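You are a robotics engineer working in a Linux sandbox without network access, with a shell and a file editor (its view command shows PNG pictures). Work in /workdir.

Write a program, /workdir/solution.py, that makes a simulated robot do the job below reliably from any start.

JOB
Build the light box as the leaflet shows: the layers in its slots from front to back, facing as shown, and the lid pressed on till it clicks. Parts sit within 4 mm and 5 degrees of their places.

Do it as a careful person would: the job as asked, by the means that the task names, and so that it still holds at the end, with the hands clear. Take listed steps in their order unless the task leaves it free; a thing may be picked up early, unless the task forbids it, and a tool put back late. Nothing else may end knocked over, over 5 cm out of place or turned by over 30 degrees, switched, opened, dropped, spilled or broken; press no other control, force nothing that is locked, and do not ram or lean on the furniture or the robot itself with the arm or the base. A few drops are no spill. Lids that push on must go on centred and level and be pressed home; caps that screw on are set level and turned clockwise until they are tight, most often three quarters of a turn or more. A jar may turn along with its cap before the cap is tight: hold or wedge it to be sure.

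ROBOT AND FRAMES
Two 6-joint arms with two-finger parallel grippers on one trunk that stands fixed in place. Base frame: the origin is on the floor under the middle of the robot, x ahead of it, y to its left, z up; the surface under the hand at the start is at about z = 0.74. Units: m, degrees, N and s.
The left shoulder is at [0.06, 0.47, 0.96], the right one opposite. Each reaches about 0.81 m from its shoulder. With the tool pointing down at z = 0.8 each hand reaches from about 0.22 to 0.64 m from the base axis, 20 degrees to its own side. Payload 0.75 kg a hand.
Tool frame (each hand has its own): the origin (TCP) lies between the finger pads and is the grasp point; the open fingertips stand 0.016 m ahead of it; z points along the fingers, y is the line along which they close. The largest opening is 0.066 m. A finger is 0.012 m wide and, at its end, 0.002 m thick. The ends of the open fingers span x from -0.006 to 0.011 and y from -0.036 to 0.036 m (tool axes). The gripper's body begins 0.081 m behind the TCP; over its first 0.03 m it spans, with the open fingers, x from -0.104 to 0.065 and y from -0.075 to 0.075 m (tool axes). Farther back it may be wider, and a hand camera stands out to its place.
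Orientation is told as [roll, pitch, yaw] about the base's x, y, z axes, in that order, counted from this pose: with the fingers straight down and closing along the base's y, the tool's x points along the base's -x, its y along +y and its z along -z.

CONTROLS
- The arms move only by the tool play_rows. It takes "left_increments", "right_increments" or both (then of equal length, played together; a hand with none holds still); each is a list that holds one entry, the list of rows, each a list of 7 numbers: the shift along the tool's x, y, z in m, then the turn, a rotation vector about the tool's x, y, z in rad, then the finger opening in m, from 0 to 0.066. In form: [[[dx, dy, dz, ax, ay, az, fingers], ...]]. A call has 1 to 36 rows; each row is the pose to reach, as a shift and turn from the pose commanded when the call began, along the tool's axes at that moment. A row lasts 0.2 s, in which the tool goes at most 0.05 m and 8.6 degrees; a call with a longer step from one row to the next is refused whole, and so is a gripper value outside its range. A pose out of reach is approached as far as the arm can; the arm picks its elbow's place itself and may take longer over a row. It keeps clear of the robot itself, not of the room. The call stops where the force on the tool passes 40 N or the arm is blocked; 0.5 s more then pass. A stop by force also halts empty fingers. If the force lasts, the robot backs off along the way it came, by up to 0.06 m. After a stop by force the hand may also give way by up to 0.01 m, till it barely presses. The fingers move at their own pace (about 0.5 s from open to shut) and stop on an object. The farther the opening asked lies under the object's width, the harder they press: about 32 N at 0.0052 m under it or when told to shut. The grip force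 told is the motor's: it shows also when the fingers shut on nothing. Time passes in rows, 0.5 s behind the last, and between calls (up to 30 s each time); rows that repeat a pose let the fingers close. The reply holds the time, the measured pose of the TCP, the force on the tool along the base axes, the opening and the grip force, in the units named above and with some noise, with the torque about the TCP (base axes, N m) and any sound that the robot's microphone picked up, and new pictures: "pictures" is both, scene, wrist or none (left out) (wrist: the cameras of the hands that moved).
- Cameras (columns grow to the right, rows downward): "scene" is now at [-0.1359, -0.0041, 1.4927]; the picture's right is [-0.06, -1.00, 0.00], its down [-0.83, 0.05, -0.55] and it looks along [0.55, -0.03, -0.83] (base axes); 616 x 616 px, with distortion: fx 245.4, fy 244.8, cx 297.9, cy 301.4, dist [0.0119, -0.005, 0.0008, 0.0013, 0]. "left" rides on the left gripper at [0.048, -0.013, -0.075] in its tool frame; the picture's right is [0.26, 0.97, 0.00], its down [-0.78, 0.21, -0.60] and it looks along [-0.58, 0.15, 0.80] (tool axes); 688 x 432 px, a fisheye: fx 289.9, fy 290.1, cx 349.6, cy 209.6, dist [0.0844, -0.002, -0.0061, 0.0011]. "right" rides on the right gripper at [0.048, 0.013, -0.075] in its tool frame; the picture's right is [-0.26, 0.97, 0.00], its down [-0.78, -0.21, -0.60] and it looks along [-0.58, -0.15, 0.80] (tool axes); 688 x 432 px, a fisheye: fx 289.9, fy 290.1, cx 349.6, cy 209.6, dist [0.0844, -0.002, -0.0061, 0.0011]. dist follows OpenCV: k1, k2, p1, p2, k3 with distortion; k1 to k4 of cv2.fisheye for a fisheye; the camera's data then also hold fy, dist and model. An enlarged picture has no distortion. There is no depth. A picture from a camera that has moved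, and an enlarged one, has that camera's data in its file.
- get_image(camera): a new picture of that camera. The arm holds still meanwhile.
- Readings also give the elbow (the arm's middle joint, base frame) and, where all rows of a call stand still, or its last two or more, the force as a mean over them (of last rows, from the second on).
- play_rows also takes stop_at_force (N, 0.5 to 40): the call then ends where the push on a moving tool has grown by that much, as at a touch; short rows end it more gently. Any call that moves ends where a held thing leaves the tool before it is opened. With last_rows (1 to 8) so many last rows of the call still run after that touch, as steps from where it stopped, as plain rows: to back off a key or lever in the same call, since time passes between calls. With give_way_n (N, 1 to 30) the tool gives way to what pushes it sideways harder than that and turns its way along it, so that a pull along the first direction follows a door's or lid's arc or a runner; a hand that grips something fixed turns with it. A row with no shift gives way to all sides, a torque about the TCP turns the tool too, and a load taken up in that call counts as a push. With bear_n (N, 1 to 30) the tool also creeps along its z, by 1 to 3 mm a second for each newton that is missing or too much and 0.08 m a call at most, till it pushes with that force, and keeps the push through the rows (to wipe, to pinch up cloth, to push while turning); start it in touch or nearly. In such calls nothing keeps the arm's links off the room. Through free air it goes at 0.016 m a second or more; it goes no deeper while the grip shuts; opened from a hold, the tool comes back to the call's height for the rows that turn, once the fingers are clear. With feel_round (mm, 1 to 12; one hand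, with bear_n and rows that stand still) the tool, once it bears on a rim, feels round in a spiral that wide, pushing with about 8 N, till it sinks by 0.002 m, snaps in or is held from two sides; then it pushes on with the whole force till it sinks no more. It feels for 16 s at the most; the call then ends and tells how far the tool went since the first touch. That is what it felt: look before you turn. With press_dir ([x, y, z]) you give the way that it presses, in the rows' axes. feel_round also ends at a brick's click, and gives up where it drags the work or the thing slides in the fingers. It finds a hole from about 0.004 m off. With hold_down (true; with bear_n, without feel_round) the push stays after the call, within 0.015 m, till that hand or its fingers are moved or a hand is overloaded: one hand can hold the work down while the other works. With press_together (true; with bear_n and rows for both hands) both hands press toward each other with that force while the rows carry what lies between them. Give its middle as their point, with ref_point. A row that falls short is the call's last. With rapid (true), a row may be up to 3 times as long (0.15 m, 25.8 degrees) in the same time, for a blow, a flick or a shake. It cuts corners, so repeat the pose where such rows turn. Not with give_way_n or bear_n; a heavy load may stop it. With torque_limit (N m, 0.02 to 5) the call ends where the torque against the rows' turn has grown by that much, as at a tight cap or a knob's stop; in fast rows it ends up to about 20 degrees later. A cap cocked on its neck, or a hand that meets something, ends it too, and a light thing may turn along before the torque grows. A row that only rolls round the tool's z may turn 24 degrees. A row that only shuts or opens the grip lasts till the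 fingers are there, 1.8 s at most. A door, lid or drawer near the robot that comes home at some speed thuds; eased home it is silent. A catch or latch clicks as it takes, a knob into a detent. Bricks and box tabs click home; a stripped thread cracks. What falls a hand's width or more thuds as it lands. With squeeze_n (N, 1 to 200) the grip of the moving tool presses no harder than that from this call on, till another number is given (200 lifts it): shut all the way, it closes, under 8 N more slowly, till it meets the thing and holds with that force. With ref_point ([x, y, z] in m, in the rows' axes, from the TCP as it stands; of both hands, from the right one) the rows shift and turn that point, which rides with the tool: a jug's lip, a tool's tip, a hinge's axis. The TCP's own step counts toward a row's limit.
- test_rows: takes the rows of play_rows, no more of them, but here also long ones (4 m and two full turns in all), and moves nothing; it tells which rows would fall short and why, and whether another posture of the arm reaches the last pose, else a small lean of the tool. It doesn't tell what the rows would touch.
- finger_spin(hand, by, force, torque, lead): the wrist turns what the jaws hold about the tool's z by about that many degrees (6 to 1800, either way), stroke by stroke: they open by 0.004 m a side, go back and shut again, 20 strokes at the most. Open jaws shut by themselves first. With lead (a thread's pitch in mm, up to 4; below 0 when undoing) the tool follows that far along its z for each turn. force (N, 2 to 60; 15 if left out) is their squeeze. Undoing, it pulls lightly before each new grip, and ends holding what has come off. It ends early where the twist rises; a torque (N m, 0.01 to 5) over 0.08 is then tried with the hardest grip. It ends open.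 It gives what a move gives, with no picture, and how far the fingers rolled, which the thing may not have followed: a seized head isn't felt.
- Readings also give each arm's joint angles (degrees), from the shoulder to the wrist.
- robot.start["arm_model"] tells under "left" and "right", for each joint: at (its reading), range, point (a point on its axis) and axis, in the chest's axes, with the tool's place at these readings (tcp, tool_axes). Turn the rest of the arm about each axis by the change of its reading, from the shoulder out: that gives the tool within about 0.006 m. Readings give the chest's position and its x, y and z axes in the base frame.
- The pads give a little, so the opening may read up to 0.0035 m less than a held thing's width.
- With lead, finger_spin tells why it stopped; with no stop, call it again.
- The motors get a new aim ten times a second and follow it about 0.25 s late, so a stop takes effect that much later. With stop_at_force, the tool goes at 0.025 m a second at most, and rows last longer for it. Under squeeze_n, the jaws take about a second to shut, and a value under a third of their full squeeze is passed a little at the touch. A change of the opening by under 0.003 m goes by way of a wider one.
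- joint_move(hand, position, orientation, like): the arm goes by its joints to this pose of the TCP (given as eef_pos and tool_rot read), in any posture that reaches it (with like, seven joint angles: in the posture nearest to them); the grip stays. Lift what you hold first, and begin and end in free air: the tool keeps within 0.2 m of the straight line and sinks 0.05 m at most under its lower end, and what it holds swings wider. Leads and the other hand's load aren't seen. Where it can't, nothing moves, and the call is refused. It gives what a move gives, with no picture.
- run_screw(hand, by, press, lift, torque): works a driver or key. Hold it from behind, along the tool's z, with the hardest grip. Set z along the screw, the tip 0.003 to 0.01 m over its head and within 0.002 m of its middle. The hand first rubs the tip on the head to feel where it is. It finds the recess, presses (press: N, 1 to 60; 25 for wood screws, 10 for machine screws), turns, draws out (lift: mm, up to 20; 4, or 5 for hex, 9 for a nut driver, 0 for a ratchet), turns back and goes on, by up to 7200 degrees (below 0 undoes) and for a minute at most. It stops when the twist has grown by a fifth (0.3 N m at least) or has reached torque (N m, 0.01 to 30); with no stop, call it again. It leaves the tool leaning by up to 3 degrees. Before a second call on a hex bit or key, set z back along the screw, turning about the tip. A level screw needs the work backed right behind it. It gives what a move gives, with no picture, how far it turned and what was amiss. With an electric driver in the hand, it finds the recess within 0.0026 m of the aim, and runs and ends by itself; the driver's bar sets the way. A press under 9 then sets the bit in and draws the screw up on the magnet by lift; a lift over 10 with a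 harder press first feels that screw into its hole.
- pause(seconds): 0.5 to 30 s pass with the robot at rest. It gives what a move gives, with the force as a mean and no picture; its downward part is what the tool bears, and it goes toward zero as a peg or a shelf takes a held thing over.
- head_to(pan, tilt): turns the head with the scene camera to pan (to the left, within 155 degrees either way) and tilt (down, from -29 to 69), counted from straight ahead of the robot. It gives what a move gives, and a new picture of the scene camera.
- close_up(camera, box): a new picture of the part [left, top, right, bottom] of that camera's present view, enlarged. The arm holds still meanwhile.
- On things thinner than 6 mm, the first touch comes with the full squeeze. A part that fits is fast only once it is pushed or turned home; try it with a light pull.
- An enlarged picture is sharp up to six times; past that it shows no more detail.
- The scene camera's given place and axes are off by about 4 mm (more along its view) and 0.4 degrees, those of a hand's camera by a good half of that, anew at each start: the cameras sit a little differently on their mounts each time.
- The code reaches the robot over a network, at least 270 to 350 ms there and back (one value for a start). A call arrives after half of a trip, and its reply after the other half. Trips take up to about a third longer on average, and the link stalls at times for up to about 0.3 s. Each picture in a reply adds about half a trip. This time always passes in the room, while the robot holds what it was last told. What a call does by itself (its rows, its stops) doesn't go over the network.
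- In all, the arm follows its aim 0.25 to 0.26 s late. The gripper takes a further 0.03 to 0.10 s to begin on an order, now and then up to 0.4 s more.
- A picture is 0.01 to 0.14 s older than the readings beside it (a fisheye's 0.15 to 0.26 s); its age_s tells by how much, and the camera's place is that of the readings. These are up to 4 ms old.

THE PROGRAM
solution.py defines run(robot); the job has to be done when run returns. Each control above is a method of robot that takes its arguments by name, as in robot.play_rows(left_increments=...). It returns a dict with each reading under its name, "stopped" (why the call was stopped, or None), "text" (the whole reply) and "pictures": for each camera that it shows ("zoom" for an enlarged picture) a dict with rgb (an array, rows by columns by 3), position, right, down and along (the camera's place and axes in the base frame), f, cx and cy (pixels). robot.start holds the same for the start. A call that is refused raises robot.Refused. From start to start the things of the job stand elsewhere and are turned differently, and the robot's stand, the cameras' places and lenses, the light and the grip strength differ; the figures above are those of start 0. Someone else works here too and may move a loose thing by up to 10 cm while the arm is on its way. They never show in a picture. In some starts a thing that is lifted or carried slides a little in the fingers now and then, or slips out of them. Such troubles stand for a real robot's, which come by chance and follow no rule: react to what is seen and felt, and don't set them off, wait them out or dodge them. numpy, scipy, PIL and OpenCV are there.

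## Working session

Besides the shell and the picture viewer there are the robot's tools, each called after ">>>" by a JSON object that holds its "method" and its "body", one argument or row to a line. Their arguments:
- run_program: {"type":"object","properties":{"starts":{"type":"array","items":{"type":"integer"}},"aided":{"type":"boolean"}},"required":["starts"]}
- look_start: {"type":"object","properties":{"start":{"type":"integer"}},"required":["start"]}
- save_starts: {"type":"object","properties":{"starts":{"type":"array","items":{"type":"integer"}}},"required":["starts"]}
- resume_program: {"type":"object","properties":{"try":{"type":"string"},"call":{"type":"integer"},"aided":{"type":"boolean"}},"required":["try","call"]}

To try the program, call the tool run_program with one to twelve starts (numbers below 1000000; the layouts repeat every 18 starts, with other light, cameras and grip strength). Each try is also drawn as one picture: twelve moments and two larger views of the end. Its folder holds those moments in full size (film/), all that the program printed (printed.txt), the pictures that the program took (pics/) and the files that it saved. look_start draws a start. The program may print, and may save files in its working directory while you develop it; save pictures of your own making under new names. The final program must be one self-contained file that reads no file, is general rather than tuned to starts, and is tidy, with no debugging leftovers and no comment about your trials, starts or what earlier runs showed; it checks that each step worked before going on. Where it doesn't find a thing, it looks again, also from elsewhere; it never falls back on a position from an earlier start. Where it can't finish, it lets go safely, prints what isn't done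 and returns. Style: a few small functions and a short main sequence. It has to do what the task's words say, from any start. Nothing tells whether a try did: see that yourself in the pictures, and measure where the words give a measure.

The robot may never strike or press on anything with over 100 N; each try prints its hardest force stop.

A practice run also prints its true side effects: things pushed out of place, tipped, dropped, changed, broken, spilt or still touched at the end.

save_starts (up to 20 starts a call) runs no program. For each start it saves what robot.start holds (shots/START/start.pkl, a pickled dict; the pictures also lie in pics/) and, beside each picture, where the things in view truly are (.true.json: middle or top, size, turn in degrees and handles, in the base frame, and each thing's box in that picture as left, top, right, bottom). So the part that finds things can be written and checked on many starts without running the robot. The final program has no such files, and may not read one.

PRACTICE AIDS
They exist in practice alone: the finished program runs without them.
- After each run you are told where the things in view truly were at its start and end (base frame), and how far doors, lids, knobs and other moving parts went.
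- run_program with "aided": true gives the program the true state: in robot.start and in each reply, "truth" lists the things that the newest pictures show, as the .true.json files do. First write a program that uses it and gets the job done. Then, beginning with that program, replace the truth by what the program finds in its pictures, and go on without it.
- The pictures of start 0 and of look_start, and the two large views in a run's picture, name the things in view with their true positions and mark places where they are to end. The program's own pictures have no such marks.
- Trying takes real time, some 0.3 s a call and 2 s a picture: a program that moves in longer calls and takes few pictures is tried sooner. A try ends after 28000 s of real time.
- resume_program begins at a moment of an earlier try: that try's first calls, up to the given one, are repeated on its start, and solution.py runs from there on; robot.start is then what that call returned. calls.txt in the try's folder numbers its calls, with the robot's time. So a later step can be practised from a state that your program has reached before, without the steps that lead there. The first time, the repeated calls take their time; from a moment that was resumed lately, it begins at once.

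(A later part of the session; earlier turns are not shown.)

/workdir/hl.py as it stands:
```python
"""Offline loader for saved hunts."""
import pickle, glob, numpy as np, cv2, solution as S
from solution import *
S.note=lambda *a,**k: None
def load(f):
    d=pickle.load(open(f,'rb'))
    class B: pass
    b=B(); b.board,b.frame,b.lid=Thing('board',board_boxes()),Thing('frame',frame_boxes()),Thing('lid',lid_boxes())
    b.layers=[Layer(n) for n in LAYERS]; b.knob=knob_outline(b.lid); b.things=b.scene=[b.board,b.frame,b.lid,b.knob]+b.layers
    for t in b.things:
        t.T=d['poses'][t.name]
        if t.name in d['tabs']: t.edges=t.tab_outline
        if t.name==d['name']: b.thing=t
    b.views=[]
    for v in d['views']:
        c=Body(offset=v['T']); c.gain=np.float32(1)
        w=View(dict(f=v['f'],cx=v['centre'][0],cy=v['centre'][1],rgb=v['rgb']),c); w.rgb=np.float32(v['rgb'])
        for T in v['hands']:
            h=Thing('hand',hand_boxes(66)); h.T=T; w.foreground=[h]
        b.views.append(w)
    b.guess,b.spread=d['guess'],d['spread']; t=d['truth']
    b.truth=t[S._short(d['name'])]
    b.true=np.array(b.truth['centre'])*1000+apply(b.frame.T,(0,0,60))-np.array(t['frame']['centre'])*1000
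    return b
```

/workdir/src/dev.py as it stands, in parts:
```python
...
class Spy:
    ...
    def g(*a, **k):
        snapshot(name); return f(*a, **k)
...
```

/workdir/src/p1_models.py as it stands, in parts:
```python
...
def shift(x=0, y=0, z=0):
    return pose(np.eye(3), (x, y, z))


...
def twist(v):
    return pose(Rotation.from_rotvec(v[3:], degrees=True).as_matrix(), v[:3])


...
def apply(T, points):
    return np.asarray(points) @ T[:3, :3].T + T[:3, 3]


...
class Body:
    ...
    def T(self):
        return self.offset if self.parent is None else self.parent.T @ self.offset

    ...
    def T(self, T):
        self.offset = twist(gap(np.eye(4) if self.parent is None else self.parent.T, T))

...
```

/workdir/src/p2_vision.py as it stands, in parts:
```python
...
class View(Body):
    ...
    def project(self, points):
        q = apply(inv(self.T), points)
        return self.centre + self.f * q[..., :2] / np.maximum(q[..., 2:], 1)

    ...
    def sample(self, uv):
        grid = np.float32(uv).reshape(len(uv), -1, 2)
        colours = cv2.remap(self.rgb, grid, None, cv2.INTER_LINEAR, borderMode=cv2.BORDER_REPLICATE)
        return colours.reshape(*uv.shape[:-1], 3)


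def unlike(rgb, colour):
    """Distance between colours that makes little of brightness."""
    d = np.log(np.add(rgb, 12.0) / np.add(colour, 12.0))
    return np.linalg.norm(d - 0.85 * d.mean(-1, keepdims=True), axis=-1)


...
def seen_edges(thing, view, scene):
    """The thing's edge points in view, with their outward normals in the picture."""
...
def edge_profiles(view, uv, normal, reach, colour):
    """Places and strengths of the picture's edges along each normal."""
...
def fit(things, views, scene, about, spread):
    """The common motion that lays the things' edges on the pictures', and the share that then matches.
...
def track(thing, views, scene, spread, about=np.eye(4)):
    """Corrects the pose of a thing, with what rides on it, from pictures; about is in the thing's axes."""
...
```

View /workdir/tmp/a.jpg

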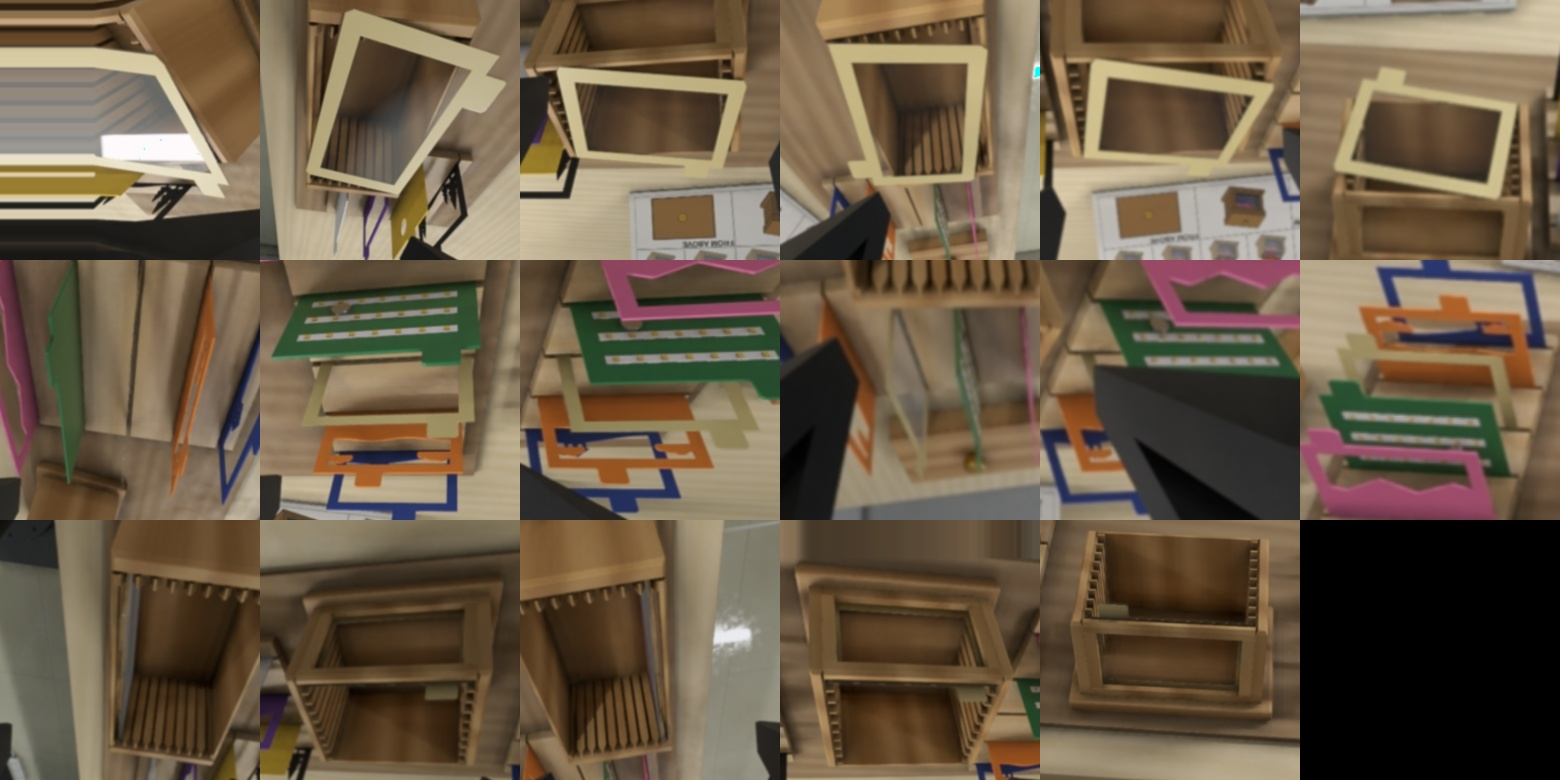

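```bash
cd /workdir && python3 - <<'E'
from hl import *
b=load('runs/018_start114/hunt/0104.pkl'); t=b.thing
x,y,z=t.edges[:,0].T
t.edges=t.edges[(abs(x)>68)|(z<1)|(z>101)]
best=None
for flip in (0,):
    t.T=b.board.T@twist(np.array([19.7,-116.9,121.7,-89.8,6.4,-6.5]))
    print(track(t,b.views,b.things,(3,3,3,3,3,3),shift(z=50)))
X,Z=np.meshgrid(np.arange(-80,80,0.25),np.arange(125,-8,-0.25))
P=apply(t.T,np.stack([X,0*X,Z],-1))
for v in b.views[-4:]:
    im=v.sample(v.project(P)); g=im.sum(2)
    def ed(prof,c):
        d=np.abs(np.gradient(prof)); k=[i for i in range(2,len(d)-2) if d[i]==d[max(0,i-12):i+12].max() and d[i]>0.3*d.max()]; return c[k]
    print(ed(g[280:320].mean(0),X[0]), ed(g[:,380:420].mean(1),Z[:,0]), im[110,300], unlike(im[110,300],t.colour))
E
```

```text
0.3621576428413391
[-69.  -57.2  57.   69.   78. ] [92.5 13.2  0.  -5. ] [196.  181.3 134.3] 0.13982916969112316
[-56.2  57.2  69.5] [101.8  90.8  12.8  -0.5] [194.  178.3 127.3] 0.11963904270383387
[-56.5  56.8  69.2  78.5] [91.5 13.  -0.8 -5.8] [203.9 187.  136. ] 0.13674015966211212
[-69.2 -57.   56.2  68.5  78.2] [102.8  91.8  13.5   0.   -4.2] [201.8 187.4 139.6] 0.14965318271759206
```

```bash
cd /workdir && python3 - <<'E'
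from hl import *
np.set_printoptions(precision=2)
def ed(prof,c):
    d=np.linalg.norm(np.gradient(prof,axis=0),axis=1); k=[i for i in range(2,len(d)-2) if d[i]==d[max(0,i-12):i+12].max() and d[i]>0.4*d.max()]; return c[k]
for f,v0 in (('114/hunt/0104',[19.7,-116.9,121.7,-89.8,6.4,-6.5]),('109/hunt/0275',[-180.9,-93.2,13.9,-26.1,0,0.8]),('109/hunt/0140',[29.3,-108.2,97.7,2.4,9.5,-0.6])):
    b=load('runs/018_start%s.pkl'%f); t=b.thing
    t.T=b.board.T@twist(np.array(v0))
    print(t.name,track(t,b.views,b.things,(3,3,3,3,3,3),shift(z=50)))
    print([(len(seen_edges(t,v,b.things)[0]),round(fit([t],[v],b.things,t.T,np.ones(6)*0.05)[1],2),round(fit([t],[v],b.things,t.T,np.ones(6)*2)[1],2)) for v in b.views])
    X,Z=np.meshgrid(np.arange(-74,74,0.25),np.arange(125,-4,-0.25))
    P=apply(t.T,np.stack([X,0*X,Z],-1))
    for v in b.views[-2:]:
        g=v.sample(v.project(P)); k=int((t.tab+74)*4)
        print(ed(g[150:170].mean(0),X[0]), ed(g[:,k-20:k+20].mean(1),Z[:,0]),ed(g[50:70].mean(0),X[0]))
E
```

```text
clear pane 0.38721561431884766
[(139, 0.5, 0.56), (84, 0.32, 0.39), (141, 0.42, 0.46), (140, 0.41, 0.46), (138, 0.34, 0.42), (140, 0.4, 0.42), (141, 0.31, 0.34)]
[56.75 69.  ] [12.  -1.5] [-57.25 -34.     5.5   21.    27.5 ]
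[56.25 68.5 ] [91.25 12.75 -0.75] [-57.5  -33.75]
pink layer 0.8661978244781494
[(109, 0.87, 0.9), (112, 0.91, 0.92), (0, 0.0, 0.0), (60, 0.86, 0.88), (95, 0.85, 0.87), (106, 0.86, 0.86), (114, 0.85, 0.86)]
[-58.25  28.    43.  ] [119.    92.    86.5   80.25  68.75  63.5   53.  ] [-67.75 -57.5  -31.75   4.75]
[-59.   -42.5    5.    23.75  38.5   69.5 ] [119.5   91.    87.5   81.    70.5   64.    51.75] [-68.   -57.5  -32.75]
black layer 0.8241389989852905
[(104, 0.81, 0.82), (90, 0.87, 0.91), (104, 0.8, 0.84), (91, 0.85, 0.91), (92, 0.84, 0.85)]
[-69.   -58.    58.    69.25] [118.75  91.     2.5 ] [-73.5  -57.25   3.25  27.  ]
[-69.   -57.75  69.  ] [124.   118.    91.25   0.25] [-64.5  -57.5    3.    27.    58.75]
```

```bash
cd /workdir && python3 - <<'E'
from hl import *
b=load('runs/018_start114/hunt/0104.pkl'); t=b.thing
t.T=b.board.T@twist(np.array([19.7,-116.9,121.7,-89.8,6.4,-6.5]))
track(t,b.views,b.things,(3,3,3,3,3,3),shift(z=50))
row=[]
for v in b.views[-3:-1]:
    p,n=seen_edges(t,v,b.things); uv=v.project(p)
    pl,st=edge_profiles(v,uv,n,6,t.colour); m=(st*np.exp(-0.5*pl**2)).max(1); m2=st.max(1)
    im=cv2.resize(np.uint8(v.rgb[...,::-1]),None,fx=3,fy=3,interpolation=cv2.INTER_CUBIC)
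    for u,a,c in zip(uv,m,m2): cv2.circle(im,tuple(int(x) for x in u*3+1.5),2,(0,255,0) if a>0.5 else (255,0,0) if c>0.5 else (0,0,255),-1)
    row.append(cv2.getRectSubPix(im,(760,700),tuple(uv.mean(0)*3)))
cv2.imwrite('tmp/a.jpg',np.hstack(row))
E
```

```text
(no output)
```

View /workdir/tmp/a.jpg

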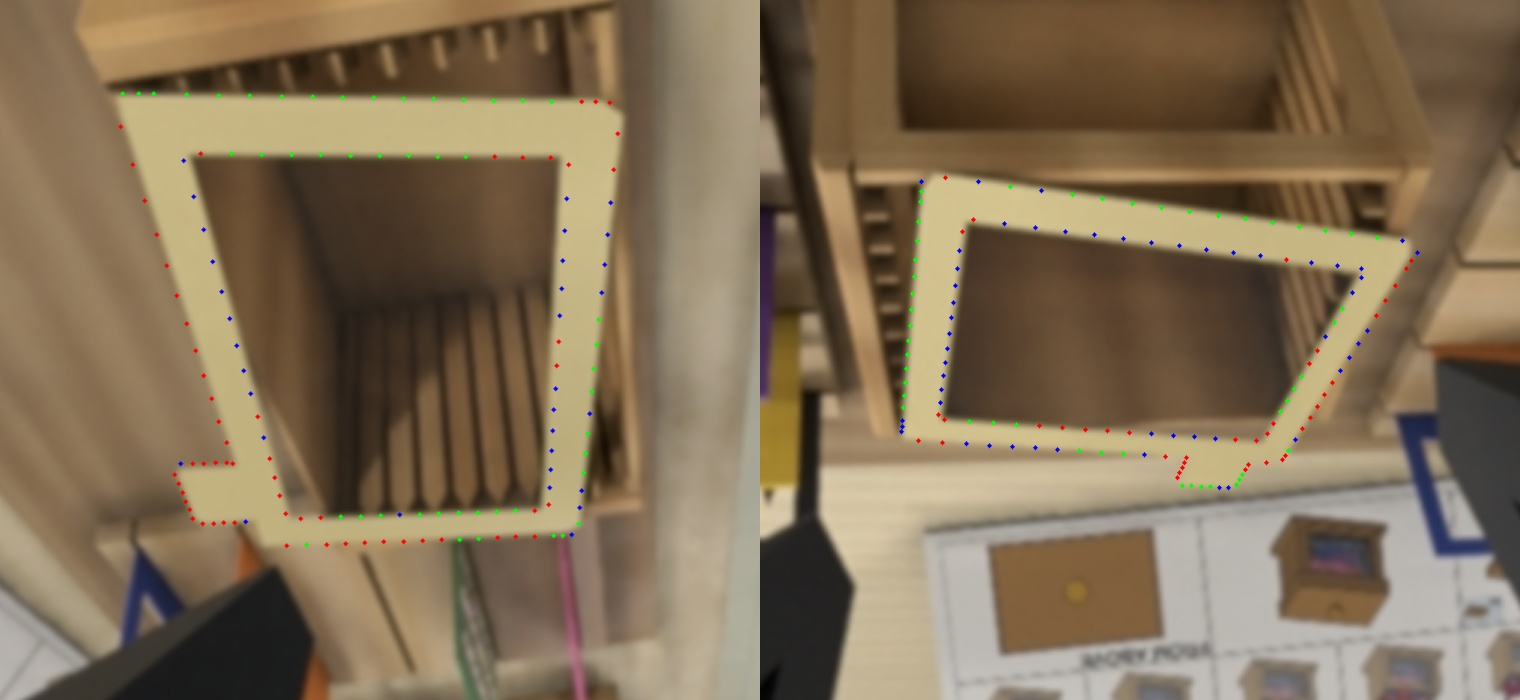

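```bash
cd /workdir && ls && wc -l src/* && cat build.sh && cat src/p1_models.py
```

```text
__pycache__
build.sh
chk.py
ed.py
exp
hl.py
models0.py
mont.py
old
pics
pr.json
rec.sh
replay.py
runs
seg.sh
shots
solution.py
src
start0
stats.py
tmp
truth.py
   47 src/base0.py
  108 src/dev.py
   15 src/kin0.py
  252 src/p1_models.py
  293 src/p2_vision.py
  139 src/p3_arm.py
  213 src/p4_bench.py
  407 src/p5_steps.py
  139 src/vis0.py
 1613 total
#!/bin/bash
# ./build.sh final | ./build.sh dev [experiment.py]
cd /workdir
if [ "$1" = final ]; then cat src/p?_*.py | grep -v '# dev$' > solution.py; else cat src/p?_*.py src/dev.py $2 > solution.py; fi
python3 -m py_compile solution.py && wc -l solution.py
"""Builds the sunset light box.

The lid is set aside and the frame is drawn to the front of the board, where both arms reach it.
The layers are slid into their slots in the leaflet's order, then the lid is pressed on.
Things are located by fitting their edges in the pictures; the same fit corrects the hands' poses.

Lengths are in mm and angles in degrees. A thing's own axes, seen from its front: x to the right,
y to the back, z up from its foot.
"""
import contextlib
import copy
import functools
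import itertools

import cv2
import numpy as np
from scipy.ndimage import gaussian_filter1d, maximum_filter1d
from scipy.optimize import linear_sum_assignment
from scipy.spatial.transform import Rotation

# The leaflet's layers from front to back: colour, middle of the tab, lower rim of the window.
LAYERS = {
    "clear pane": ((126, 116, 76), -45, 10),
    "black layer": ((33, 31, 31), 15, 65),
    "blue layer": ((39, 51, 97), -15, 45),
    "purple layer": ((76, 49, 104), 45, 55),
    "pink layer": ((142, 69, 92), -45, 65),
    "orange layer": ((157, 87, 35), 15, None),
    "yellow layer": ((153, 124, 43), -15, None),
    "white diffuser": ((148, 146, 140), 45, None),
    "green lamp panel": ((38, 75, 45), -45, None),
}
BRASS = (115, 88, 25)
SLOT_PITCH, FRAME_FLOOR, FRAME_TOP = 10.4, 15.5, 120
LAYER_HEIGHT, LID_TOP, LID_SEAT = 119, 31, 113
RACKS = {-215: (-100, -50, 0, 50, 100), 215: (-75, -25, 25, 75)}
BOARD_THICKNESS, RACK_TOP = 8, 14
TOP_BAR = np.linspace((-50, 0, 97), (50, 0, 97), 15)
PADS = (3, 0, 8)


class Trouble(Exception):
    """A step did not work."""


# ---------------------------------------------------------------- poses

def pose(R, p):
    T = np.eye(4)
    T[:3, :3], T[:3, 3] = R, p
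    return T


def shift(x=0, y=0, z=0):
    return pose(np.eye(3), (x, y, z))


def turn(axes, angles):
    return pose(Rotation.from_euler(axes, angles, degrees=True).as_matrix(), 0)


def twist(v):
    return pose(Rotation.from_rotvec(v[3:], degrees=True).as_matrix(), v[:3])


def inv(T):
    return pose(T[:3, :3].T, -T[:3, :3].T @ T[:3, 3])


def gap(A, B):
    """Shift and rotation vector from pose A to pose B, in A's axes."""
    D = inv(A) @ B
    return np.r_[D[:3, 3], Rotation.from_matrix(D[:3, :3]).as_rotvec(degrees=True)]


def apply(T, points):
    return np.asarray(points) @ T[:3, :3].T + T[:3, 3]


def between(A, B, step, angle=4.5):
    """Evenly spaced poses that lead from A to B."""
    v = gap(A, B)
    count = int(max(np.linalg.norm(v[:3]) / step, np.linalg.norm(v[3:]) / angle)) + 1
    return [A @ twist(v * (k + 1) / count) for k in range(count)]


def grasp(x, y, z, yaw, tilt):
    """Tool pose with the pads' ends at a point, leaning by tilt in the upright plane of yaw."""
    return shift(x, y, z) @ turn("ZY", (yaw, 180 - tilt)) @ inv(shift(*PADS))


def raised(tool, height):
    """A tool pose moved upward in the plane between its fingers."""
    up = np.array([0, 0, 1]) - tool[2, 1] * tool[:3, 1]
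    return shift(*(height * up / (np.linalg.norm(up) + 1e-6))) @ tool


class Body:
    """Something with a pose T, which may ride on another body."""

    def __init__(self, parent=None, offset=np.eye(4)):
        self.parent, self.offset = parent, offset

    @property
    def T(self):
        return self.offset if self.parent is None else self.parent.T @ self.offset

    @T.setter
    def T(self, T):
        self.offset = twist(gap(np.eye(4) if self.parent is None else self.parent.T, T))

    def attach(self, parent):
        T = self.T
        self.parent = parent
        self.T = T


# ---------------------------------------------------------------- shapes

NOWHERE = shift(z=-1000)


class Thing(Body):
    """A union of boxes (x0, x1, y0, y1, z0, z1), with sample points along its outer edges."""

    def __init__(self, name, boxes, colour=None):
        super().__init__()
        self.name, self.colour, self.quality = name, colour, 1.0
        self.lost, self.fallen, self.trail = False, False, []
        self.reshape(boxes)
        rows = []
        for low, size in zip(self.low, self.high - self.low):
            for axis, a, b in itertools.product(np.flatnonzero(size > 5), (0, 1), (0, 1)):
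                along, u, v = np.roll(np.eye(3), -axis, 0)
                count = int(1.7 * size[axis] ** 0.5) - 2
                rows += [(low + size * (along * (k + 0.7) / (count + 0.4) + u * a + v * b),
                          along, u * (2 * a - 1), v * (2 * b - 1)) for k in range(count)]
        p, _, u, v = np.swapaxes(rows, 0, 1)
        buried = [self.contains(p + 0.3 * side) for side in (u + v, u - v, v - u)]
        self.edges = self.outline = np.array(rows)[~np.any(buried, 0)]

    def reshape(self, boxes):
        boxes = np.reshape(boxes, (-1, 3, 2))
        self.low, self.high = boxes.min(2), boxes.max(2)

    def contains(self, points, margin=0):
        points = points[:, None]
        return ((points > self.low - margin) & (points < self.high + margin)).all(2).any(1)

    def cover(self, points, eye):
        """For each point, the share of its way to the eye that lies behind this thing."""
        back = inv(self.T)
        points = apply(back, points)[:, None]
        ray = apply(back, eye) - points + 1e-6
        a, b = (self.low - points) / ray, (self.high - points) / ray
        near, far = np.minimum(a, b).max(2), np.maximum(a, b).min(2)
        return np.where((near < far) & (far > 0) & (far < 1), far, 0).max(1)

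    def lose(self, how):
        self.lost = True
        raise Trouble(f"the {self.name} {how}")


def frame_boxes():
    boxes = [(-89.8, 89.8, -59.5, 59.5, 0, 13.5), (-70, 70, 48.3, 51.5, 13.5, 119.6),
             (-70, 70, -51.5, -47, 107.6, 119.6), (-70, 70, -51.5, -47, 13.5, 22)]
    for s in (-1, 1):
        boxes += [(70 * s, 72.7 * s, -51.5, 51.5, 13.5, 114), (72.7 * s, 79.6 * s, -51.5, 51.5, 13.5, 119.6),
                  (60 * s, 70 * s, -51.5, -47, 22, 107.6)]
        for y in (np.arange(8) - 3.5) * SLOT_PITCH:
            boxes += [(64 * s, 70 * s, y - 3.7, y + 3.7, 13.5, 113), (64 * s, 70 * s, y - 0.5, y + 0.5, 118, 120)]
    return boxes


def layer_boxes(tab, sill):
    if sill is None:
        parts = [(-69, 69, 0, 102)]
    else:
        parts = [(-69, 69, 0, sill), (-69, -58, sill, 92), (58, 69, sill, 92), (-69, 69, 92, 102)]
    return [(x0, x1, -0.8, 0.8, z0, z1) for x0, x1, z0, z1 in parts + [(tab - 12, tab + 12, 102, LAYER_HEIGHT)]]


def lid_boxes():
    return [(-85.8, 85.8, -57.7, 57.7, 0, LID_TOP)]


def board_boxes():
    boxes = [(-310, 310, -149.6, 149.6, -BOARD_THICKNESS, 0)]
    for x, grooves in RACKS.items():
        cuts = [grooves[0] - 18.8] + [y + side for y in grooves for side in (-2.2, 2.2)] + [grooves[-1] + 18.8]
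        boxes += [(x - 75, x + 75, y0, y1, 0, RACK_TOP) for y0, y1 in zip(cuts[::2], cuts[1::2])]
    return boxes


def hand_boxes(opening):
    boxes = [(-25, 30, -75, 75, -120, -81), (-120, -25, -25, 25, -150, -81), (30, 65, -30, 30, -110, -81),
             (-30, 30, -30, 30, -200, -120)]
    for s in (-1, 1):
        y = s * opening / 2
        boxes += [(-5, 12, y, y + 8 * s, 0, 17), (-9, 16, y, y + 16 * s, -20, 0),
                  (-14, 20, y, y + 30 * s, -40, -20), (-18, 22, y, y + 42 * s, -81, -40)]
    return boxes


@functools.lru_cache
def hand_points(opening):
    return Thing("hand", hand_boxes(opening)).edges[:, 0]


def crowding(things, tool, opening, margin):
    """How many points of a hand in this pose would come within a margin of the things."""
    return sum(thing.contains(apply(inv(thing.T) @ tool, hand_points(opening)), margin).sum() for thing in things)


def finger_outline(hand, opening, eye):
    """The two straight edges of each finger that the hand's camera at eye sees against the room."""
    fingers, rows = Thing("fingers", hand_boxes(opening), (30, 30, 30)), []
    lines = [((15.1, 12.9, -15), (8.7, 0.2, 16), (1, 0, 1)), ((0.5, -0.8, 16), (-12.3, 0.5, -35), (-1, -1, 0))]
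    for side, line in itertools.product((-1, 1), lines):
        a, b, out = np.multiply(line, (1, side, 1))
        for p in np.linspace(a, b, 34)[2:-2] + (0, side * opening / 2, 0):
            rows.append((p, (b - a) / np.linalg.norm(b - a), out + eye - p, out + p - eye))
    fingers.parent, fingers.edges = hand, np.array(rows)
    return fingers


def knob_outline(lid):
    knob, rows = Thing("knob", [(-8, 8, -8, 8, LID_TOP, 49)], BRASS), []
    for angle, (z, up) in itertools.product(np.radians(range(0, 360, 6)), ((38.3, -1), (49.2, 1))):
        x, y = np.cos(angle), np.sin(angle)
        rows.append(((12.3 * x, 12.3 * y, z), (-y, x, 0), (x, y, 0), (0, 0, up)))
    knob.parent, knob.edges = lid, np.array(rows)
    return knob


def window_outline(frame):
    window = Thing("window", frame_boxes())
    x, y, z = window.edges[:, 0].T
    window.parent, window.edges = frame, window.edges[(abs(x) < 61) & (y < -46) & (z > 20) & (z < 110)]
    return window


class Layer(Thing):
    def __init__(self, name):
        colour, self.tab, sill = LAYERS[name]
        super().__init__(name, layer_boxes(self.tab, sill), colour)
        if sill and sill > 10:
            self.edges = self.edges[np.abs(self.edges[:, 0, 2] - sill) > 0.1]
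        self.outline, self.tab_outline = self.edges, self.edges[self.edges[:, 0, 2] > 103]
        self.seat = shift(0, (list(LAYERS).index(name) - 4) * SLOT_PITCH, FRAME_FLOOR)
```

```bash
cd /workdir && cat src/p2_vision.py
```

```text
# ---------------------------------------------------------------- vision

class Camera(Body):
    def __init__(self, robot, name, parent=None):
        super().__init__(parent)
        self.robot, self.name, self.lens = robot, name, robot.start["pictures"][name]
        self.gain = np.ones(3, np.float32)
        self.read(robot.start)

    def read(self, reply):
        picture = reply["pictures"][self.name]
        axes = np.transpose([picture["right"], picture["down"], picture["along"]])
        self.T = pose(Rotation.from_matrix(axes).as_matrix(), np.multiply(picture["position"], 1000))

    def zoom(self, point, radius):
        """An enlarged picture of a ball about a point."""
        x, y, depth = apply(inv(self.T), point)
        size = np.array(self.lens["rgb"].shape[1::-1])
        half = np.clip(self.lens["f"] * radius / depth, size.min() / 12, size.min() / 2)
        middle = np.array([x, y]) * self.lens["f"] / depth + (self.lens["cx"], self.lens["cy"])
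        middle = np.clip(middle, half, size - half)
        box = np.r_[middle - half, middle + half].astype(int).tolist()
        return View(self.robot.close_up(camera=self.name, box=box)["pictures"]["zoom"], self)

    def wide(self):
        return self.zoom(apply(self.T, (0, 0, 1)), 1)


class View(Body):
    """An enlarged (undistorted) picture, posed like the camera that took it."""

    def __init__(self, picture, camera):
        super().__init__(camera)
        self.f, self.centre = picture["f"], np.array([picture["cx"], picture["cy"]])
        self.rgb, self.foreground = cv2.GaussianBlur(np.float32(picture["rgb"]) * camera.gain, (0, 0), 0.7), []

    def freeze(self, hand):
        """Keeps the picture's pose, and that of the hand which took it, when the hand moves on."""
        self.foreground = [copy.copy(hand)]
        for body in [self] + self.foreground:
            body.attach(None)
        return self

    def project(self, points):
        q = apply(inv(self.T), points)
        return self.centre + self.f * q[..., :2] / np.maximum(q[..., 2:], 1)

    def shows(self, points):
        uv = self.project(points)
        return ((uv > 4) & (uv < np.array(self.rgb.shape[1::-1]) - 5)).all(-1)

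    def sample(self, uv):
        grid = np.float32(uv).reshape(len(uv), -1, 2)
        colours = cv2.remap(self.rgb, grid, None, cv2.INTER_LINEAR, borderMode=cv2.BORDER_REPLICATE)
        return colours.reshape(*uv.shape[:-1], 3)


def unlike(rgb, colour):
    """Distance between colours that makes little of brightness."""
    d = np.log(np.add(rgb, 12.0) / np.add(colour, 12.0))
    return np.linalg.norm(d - 0.85 * d.mean(-1, keepdims=True), axis=-1)


def balance(view, layers, scene):
    """Takes the colour cast out of a picture, and out of its camera's later ones, by the layers' colours."""
    casts = []
    for layer in layers:
        p = apply(layer.T, TOP_BAR)
        covers = [other.cover(p, view.T[:3, 3]) for other in scene if other is not layer]
        cast = np.log(np.add(layer.colour, 12) / (view.sample(view.project(p)) + 12))
        casts += list((cast - cast.mean(1, keepdims=True))[view.shows(p) & ~np.any(covers, 0)])
    if len(casts) > 20:
        gain = np.float32(np.exp(np.clip(np.median(casts, 0), -0.25, 0.25)))
        view.rgb, view.parent.gain = view.rgb * gain, view.parent.gain * gain
        note("balance", view.parent.name, len(casts), 100 * view.parent.gain)  # dev


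def seen_edges(thing, view, scene):
    """The thing's edge points in view, with their outward normals in the picture."""
    T, eye = thing.T, view.T[:3, 3]
    p, along, u, v = np.swapaxes(thing.edges @ T[:3, :3].T, 0, 1)
    p = p + T[:3, 3]
    ray = (eye - p) / np.linalg.norm(eye - p, axis=1, keepdims=True)
    a, b = (ray * u).sum(1) > 0, (ray * v).sum(1) > 0
    keep = (a | b if thing.colour is None else a ^ b) & (np.abs((ray * along).sum(1)) < 0.97) & view.shows(p)
    for other in scene + view.foreground:
        lifted = p + 0.5 * (u + v) + (0, 0, other is not thing)
        keep[keep] = other.cover(lifted[keep], eye) == 0
    p, along, out = p[keep], along[keep], (u + v)[keep]
    normal = (view.project(p + 0.1 * along) - view.project(p))[:, ::-1] * (1, -1)
    inward = ((view.project(p + 0.1 * out) - view.project(p)) * normal).sum(1) < 0
    return p, normal * (np.where(inward, -1, 1) / np.linalg.norm(normal, axis=1))[:, None]


def edge_profiles(view, uv, normal, reach, colour):
    """Places and strengths of the picture's edges along each normal."""
    steps = np.arange(-reach - 3, reach + 4)
    line = uv[:, None] + normal[:, None] * steps[:, None]
    band = np.mean([view.sample(line + normal[:, None, ::-1] * (k, -k)) for k in (-3, -1.5, 0, 1.5, 3)], 0)
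    slope = np.linalg.norm(band[:, 3:-1] - band[:, 1:-3], axis=2)
    before, here, after = slope[:, :-2], slope[:, 1:-1], slope[:, 2:]
    contrast = (here / (np.linalg.norm(band[:, 3:-3], axis=2) + 40) / 0.05) ** 2
    strength = contrast / (1 + contrast) * ((here > before) & (here >= after))
    if colour is not None:
        d = unlike(band, colour)
        inside, outside = d[:, :-6], d[:, 6:]
        strength *= np.where(inside < outside, 1, 0.1) * np.exp(-np.maximum(inside - 0.3, 0) ** 2 / 0.15)
    place = steps[3:-3] + np.clip(0.5 * (after - before) / np.maximum(2 * here - before - after, 1e-6), -0.5, 0.5)
    return place, strength


def best_match(J, place, strength, blur):
    """The unit-variance x for which the pixel shifts J x put most points on edges; and how well each sits."""
    random = np.random.default_rng(0)
    reach, some = place.shape[1] // 2, random.permutation(len(J))[:500]
    table = gaussian_filter1d(maximum_filter1d(strength[some], int(blur) | 1, 1), 0.7 * blur, 1)
    x = 1.2 * random.normal(size=(4000, 6))
    cells = np.clip(x @ J[some].T + reach + 0.5, 0, 2 * reach).astype(int)
    votes = table[np.arange(len(some)), cells].sum(1)
    x = np.vstack([np.zeros(6), x[np.argsort(-votes)[:min(reach, 30)]]])
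    top = np.argsort(-strength, 1)[:, :min(3 + reach // 6, 10)]
    place, strength = np.take_along_axis(place, top, 1), np.take_along_axis(strength, top, 1)
    for rows, widths in ((some, np.geomspace(blur, 1.5, 14)), (slice(None), (1.5, 1.2, 1, 1, 1))):
        for width in widths:
            miss = np.float32(place[rows] - (x @ J[rows].T)[..., None])
            match = strength[rows] * np.exp(miss ** 2 * np.float32(-0.5 / width ** 2))
            miss, match = np.take_along_axis(miss, match.argmax(2)[..., None], 2)[..., 0], match.max(2)
            trust = 0.3 * match / width ** 2
            H = (J[rows].T * trust[:, None]) @ J[rows] + np.eye(6)
            x = x + np.linalg.solve(H, ((trust * miss) @ J[rows] - x)[..., None])[..., 0]
        best = np.argmax(match.sum(1) - 0.5 * (x ** 2).sum(1))
        x, match = x[[best]], match[best]
    return x[0], match


def fit(things, views, scene, about, spread):
    """The common motion that lays the things' edges on the pictures', and the share that then matches.

    spread is the expected error of their pose: three shifts and three turns in the axes of about.
    """
    seen = [(t, v, *seen_edges(t, v, scene)) for t in things for v in views]
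    seen = [entry for entry in seen if len(entry[2])]
    if sum(len(entry[2]) for entry in seen) < 10:
        return np.eye(4), 0.0
    nudges = [about @ twist(d / 100) @ inv(about) for d in np.diag(spread)]
    J = 100 * np.vstack([np.stack([((v.project(apply(N, p)) - v.project(p)) * normal).sum(1) for N in nudges], 1)
                         for _, v, p, normal in seen])
    size = np.percentile(np.linalg.norm(J, axis=1), 65)
    reach = int(np.clip(3.5 * size, 6, 90))
    profiles = [edge_profiles(v, v.project(p), normal, reach, t.colour) for t, v, p, normal in seen]
    x, match = best_match(J, *map(np.vstack, zip(*profiles)), max(2.0, 0.3 * size))
    return about @ twist(x * spread) @ inv(about), float(match.mean())


def track(thing, views, scene, spread, about=np.eye(4)):
    """Corrects the pose of a thing, with what rides on it, from pictures; about is in the thing's axes."""
    group = [thing] + [other for other in scene if other.parent is thing]
    for scale in (1, 0.4):
        motion, quality = fit(group, views, scene, thing.T @ about, np.multiply(spread, scale))
        thing.T = motion @ thing.T
    return quality


def choose(thing, guesses, views, scene, spread, about=np.eye(4)):
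    """Tracks a thing from several guesses and leaves it where it is in sight and fits best."""
    results = []
    for thing.T in guesses:
        quality = track(thing, views, scene, spread, about)
        in_sight, in_all = (sum(len(seen_edges(thing, view, others)[0]) for view in views) for others in (scene, [thing]))
        results.append((quality * min(1, 2 * in_sight / (in_all + 1)), thing.T))
    quality, thing.T = max(results, key=lambda result: result[0])
    note("choose", thing.name, [round(r[0], 2) for r in results], thing=thing)  # dev
    return quality


def orient(carrier, view, things, scene, about, spread):
    """Corrects the pose of what carries a camera from the known things in its picture."""
    for scale in (1, 0.3):
        motion, quality = fit(things, [view], scene, about, np.multiply(spread, scale))
        carrier.T = inv(motion) @ carrier.T
    return quality


def edge_maps(view, count):
    """The strength of the picture's edges whose normals point in each of so many directions, 15 degrees apart."""
    dx, dy = (cv2.Sobel(view.rgb, cv2.CV_32F, *order) / 4 for order in ((1, 0), (0, 1)))
    slope = np.sqrt((dx ** 2 + dy ** 2).sum(2)) / (np.linalg.norm(view.rgb, axis=2) + 40)
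    angle = 0.5 * np.arctan2(2 * (dx * dy).sum(2), (dx ** 2 - dy ** 2).sum(2))
    return [slope ** 2 / (slope ** 2 + 0.07 ** 2) * np.cos(angle - k * np.pi / 12) ** 24 for k in range(count)]


def widen(maps, view, T, width):
    """Edge maps with the edges smeared to a width, measured at the distance of pose T."""
    pixels = width * view.f / np.linalg.norm(gap(view.T, T)[:3])
    disc = cv2.getStructuringElement(cv2.MORPH_ELLIPSE, (int(pixels) | 1,) * 2)
    return np.array([cv2.GaussianBlur(cv2.dilate(cv2.blur(m, (3, 3)), disc), (0, 0), pixels / 2) for m in maps])


def search(thing, view, scene, poses, offsets, spread):
    """Tries a thing in all poses at all offsets and leaves it where it fits the picture best."""
    maps = widen(edge_maps(view, 12), view, poses[0], 6)
    maps -= 0.7 * maps.mean(0)
    guesses = []
    for thing.T in poses:
        p, normal = seen_edges(thing, view, [thing])
        if len(p):
            p, normal = p[::len(p) // 150 + 1], normal[::len(p) // 150 + 1]
            direction = np.round(np.arctan2(normal[:, 1], normal[:, 0]) * 12 / np.pi).astype(int) % 12
            uv = np.clip(view.project(p + offsets[:, None]) + 0.5, 0, np.array(maps.shape[:0:-1]) - 1).astype(int)
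            votes = maps[direction, uv[..., 1], uv[..., 0]].mean(1)
            guesses.append((votes.max(), shift(*offsets[votes.argmax()]) @ thing.T))
    guesses = [T for _, T in sorted(guesses, key=lambda guess: -guess[0])[:8]]
    return choose(thing, guesses or poses[:1], [view], scene, spread)


def grid(T, half_x, half_y, step=6):
    """Offsets that cover a rectangle in the xy plane of a pose."""
    cells = itertools.product(np.arange(-half_x, half_x + 1, step), np.arange(-half_y, half_y + 1, step), [0])
    return np.array(list(cells)) @ T[:3, :3].T


class Traces:
    """The edges in a picture that no known thing explains and that may be the rim of a missing thing."""

    def __init__(self, thing, view, scene):
        self.view, self.edges = view, np.float32(np.random.default_rng(0).permutation(thing.edges)[:90])
        v, u = np.mgrid[1:view.rgb.shape[0] + 3:3, 1:view.rgb.shape[1] + 3:3]
        far = apply(view.T, 1500 * np.c_[(np.c_[u.ravel(), v.ravel()] - view.centre) / view.f, np.ones(u.size)])
        cover = np.max([other.cover(far, view.T[:3, 3]) for other in scene + view.foreground], 0)
        self.depth = 1500 * (1 - cover.reshape(u.shape))
        self.depth[[0, -2, -1]] = self.depth[:, [0, -2, -1]] = -np.inf
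        new = np.ones(view.rgb.shape[:2], np.float32)
        for p, normal in (seen_edges(other, view, scene) for other in scene):
            for uv, along in zip(view.project(p) + 0.5, normal[:, ::-1] * (6, -6)):
                cv2.line(new, np.int32(uv - along).tolist(), np.int32(uv + along).tolist(), 0, 3)
        self.maps = np.array(edge_maps(view, 24)) * new
        if thing.colour is not None:
            d = unlike(view.rgb, thing.colour)
            for strength, angle in zip(self.maps, np.radians(range(0, 360, 15))):
                step = np.round([3 * np.sin(angle), 3 * np.cos(angle)]).astype(int)
                inside, outside = np.roll(d, step, (0, 1)), np.roll(d, -step, (0, 1))
                strength *= (inside < outside) * np.exp(-np.maximum(inside - 0.12, 0) ** 2 / 0.02)

    def support(self, maps, R, t):
        """For many poses of the thing, how much of its rim lies on the traces (given as widened maps)."""
        view, (p, _, u, v), back = self.view, np.swapaxes(self.edges, 0, 1), inv(self.view.T)
        R, t = np.float32(back[:3, :3] @ R), np.float32(apply(back, t))
        eye, size = -(t[:, None] @ R)[:, 0], np.ptp(p, axis=0)
        facing = np.minimum(1, 2 * np.abs(eye) @ (size.min() / size) / np.linalg.norm(eye, axis=1))
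        sense = np.float32(eye @ v.T > (p * v).sum(1)) - (eye @ u.T > (p * u).sum(1))
        (x, y, z), (dx, dy, dz) = np.swapaxes(R @ p.T + t[..., None], 0, 1), np.swapaxes(R @ np.cross(u, v).T, 0, 1)
        z = np.maximum(z, 1)
        nx, ny = sense * (dy - y * dz / z), sense * (x * dz / z - dx)
        direction = np.round(np.arctan2(ny, nx) * 12 / np.pi).astype(int) % 24
        column, row = (np.clip(centre + view.f * a / z + 0.5, 0, end - 1).astype(int)
                       for centre, a, end in zip(view.centre, (x, y), maps.shape[:0:-1]))
        in_sight = z < self.depth[row // 3, column // 3] + 5
        return facing * ((maps[direction, row, column] - 0.05) * np.hypot(nx, ny) * in_sight).mean(1)


def hunt(thing, views, scene, guess, spread):
    """Finds a thing in any pose about a guess at its middle, by letting a swarm of poses climb onto its traces."""
    random, middle, guesses = np.random.default_rng(0), thing.edges[:, 0].mean(0), [thing.T]
    thing.T = NOWHERE
    traces = [Traces(thing, view, scene) for view in views]

    def rate(x):
        R = guess[:3, :3] @ Rotation.from_rotvec(x[:, 3:], degrees=True).as_matrix()
        return sum(t.support(m, R, apply(guess, x[:, :3]) - R @ middle) for t, m in zip(traces, maps))

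    x = random.normal(size=(60000, 6)) * spread
    for width, count in ((16, 5000), (10, 2000), (6, 600), (4, 200)):
        maps = [widen(t.maps, t.view, guess, width) for t in traces]
        x = x[np.argsort(-rate(x))]
        x = x[np.sort(np.unique(x // (2 * width), axis=0, return_index=True)[1])[:count]]
        votes = rate(x)
        for _ in range(40):
            moved = x + random.normal(size=x.shape) * random.uniform(0, 0.8 * width, (len(x), 1))
            new = rate(moved)
            x[new > votes], votes = moved[new > votes], np.maximum(new, votes)
    for _ in range(10):
        best = x[votes.argmax()]
        guesses.append(guess @ twist(best) @ shift(*-middle))
        votes[np.abs(x - best).max(1) < 8] = -1
    results = []
    for thing.T in guesses:
        quality = track(thing, views, scene, (3, 3, 3, 3, 3, 3), shift(*middle))
        results.append((quality * rate(gap(guess, thing.T @ shift(*middle))[None])[0], quality, thing.T))
    _, quality, thing.T = max(results, key=lambda result: result[0])
    note("hunt", thing.name, " ".join("%.2f/%.2f" % r[:2] for r in results), thing=thing)  # dev
    return quality
```

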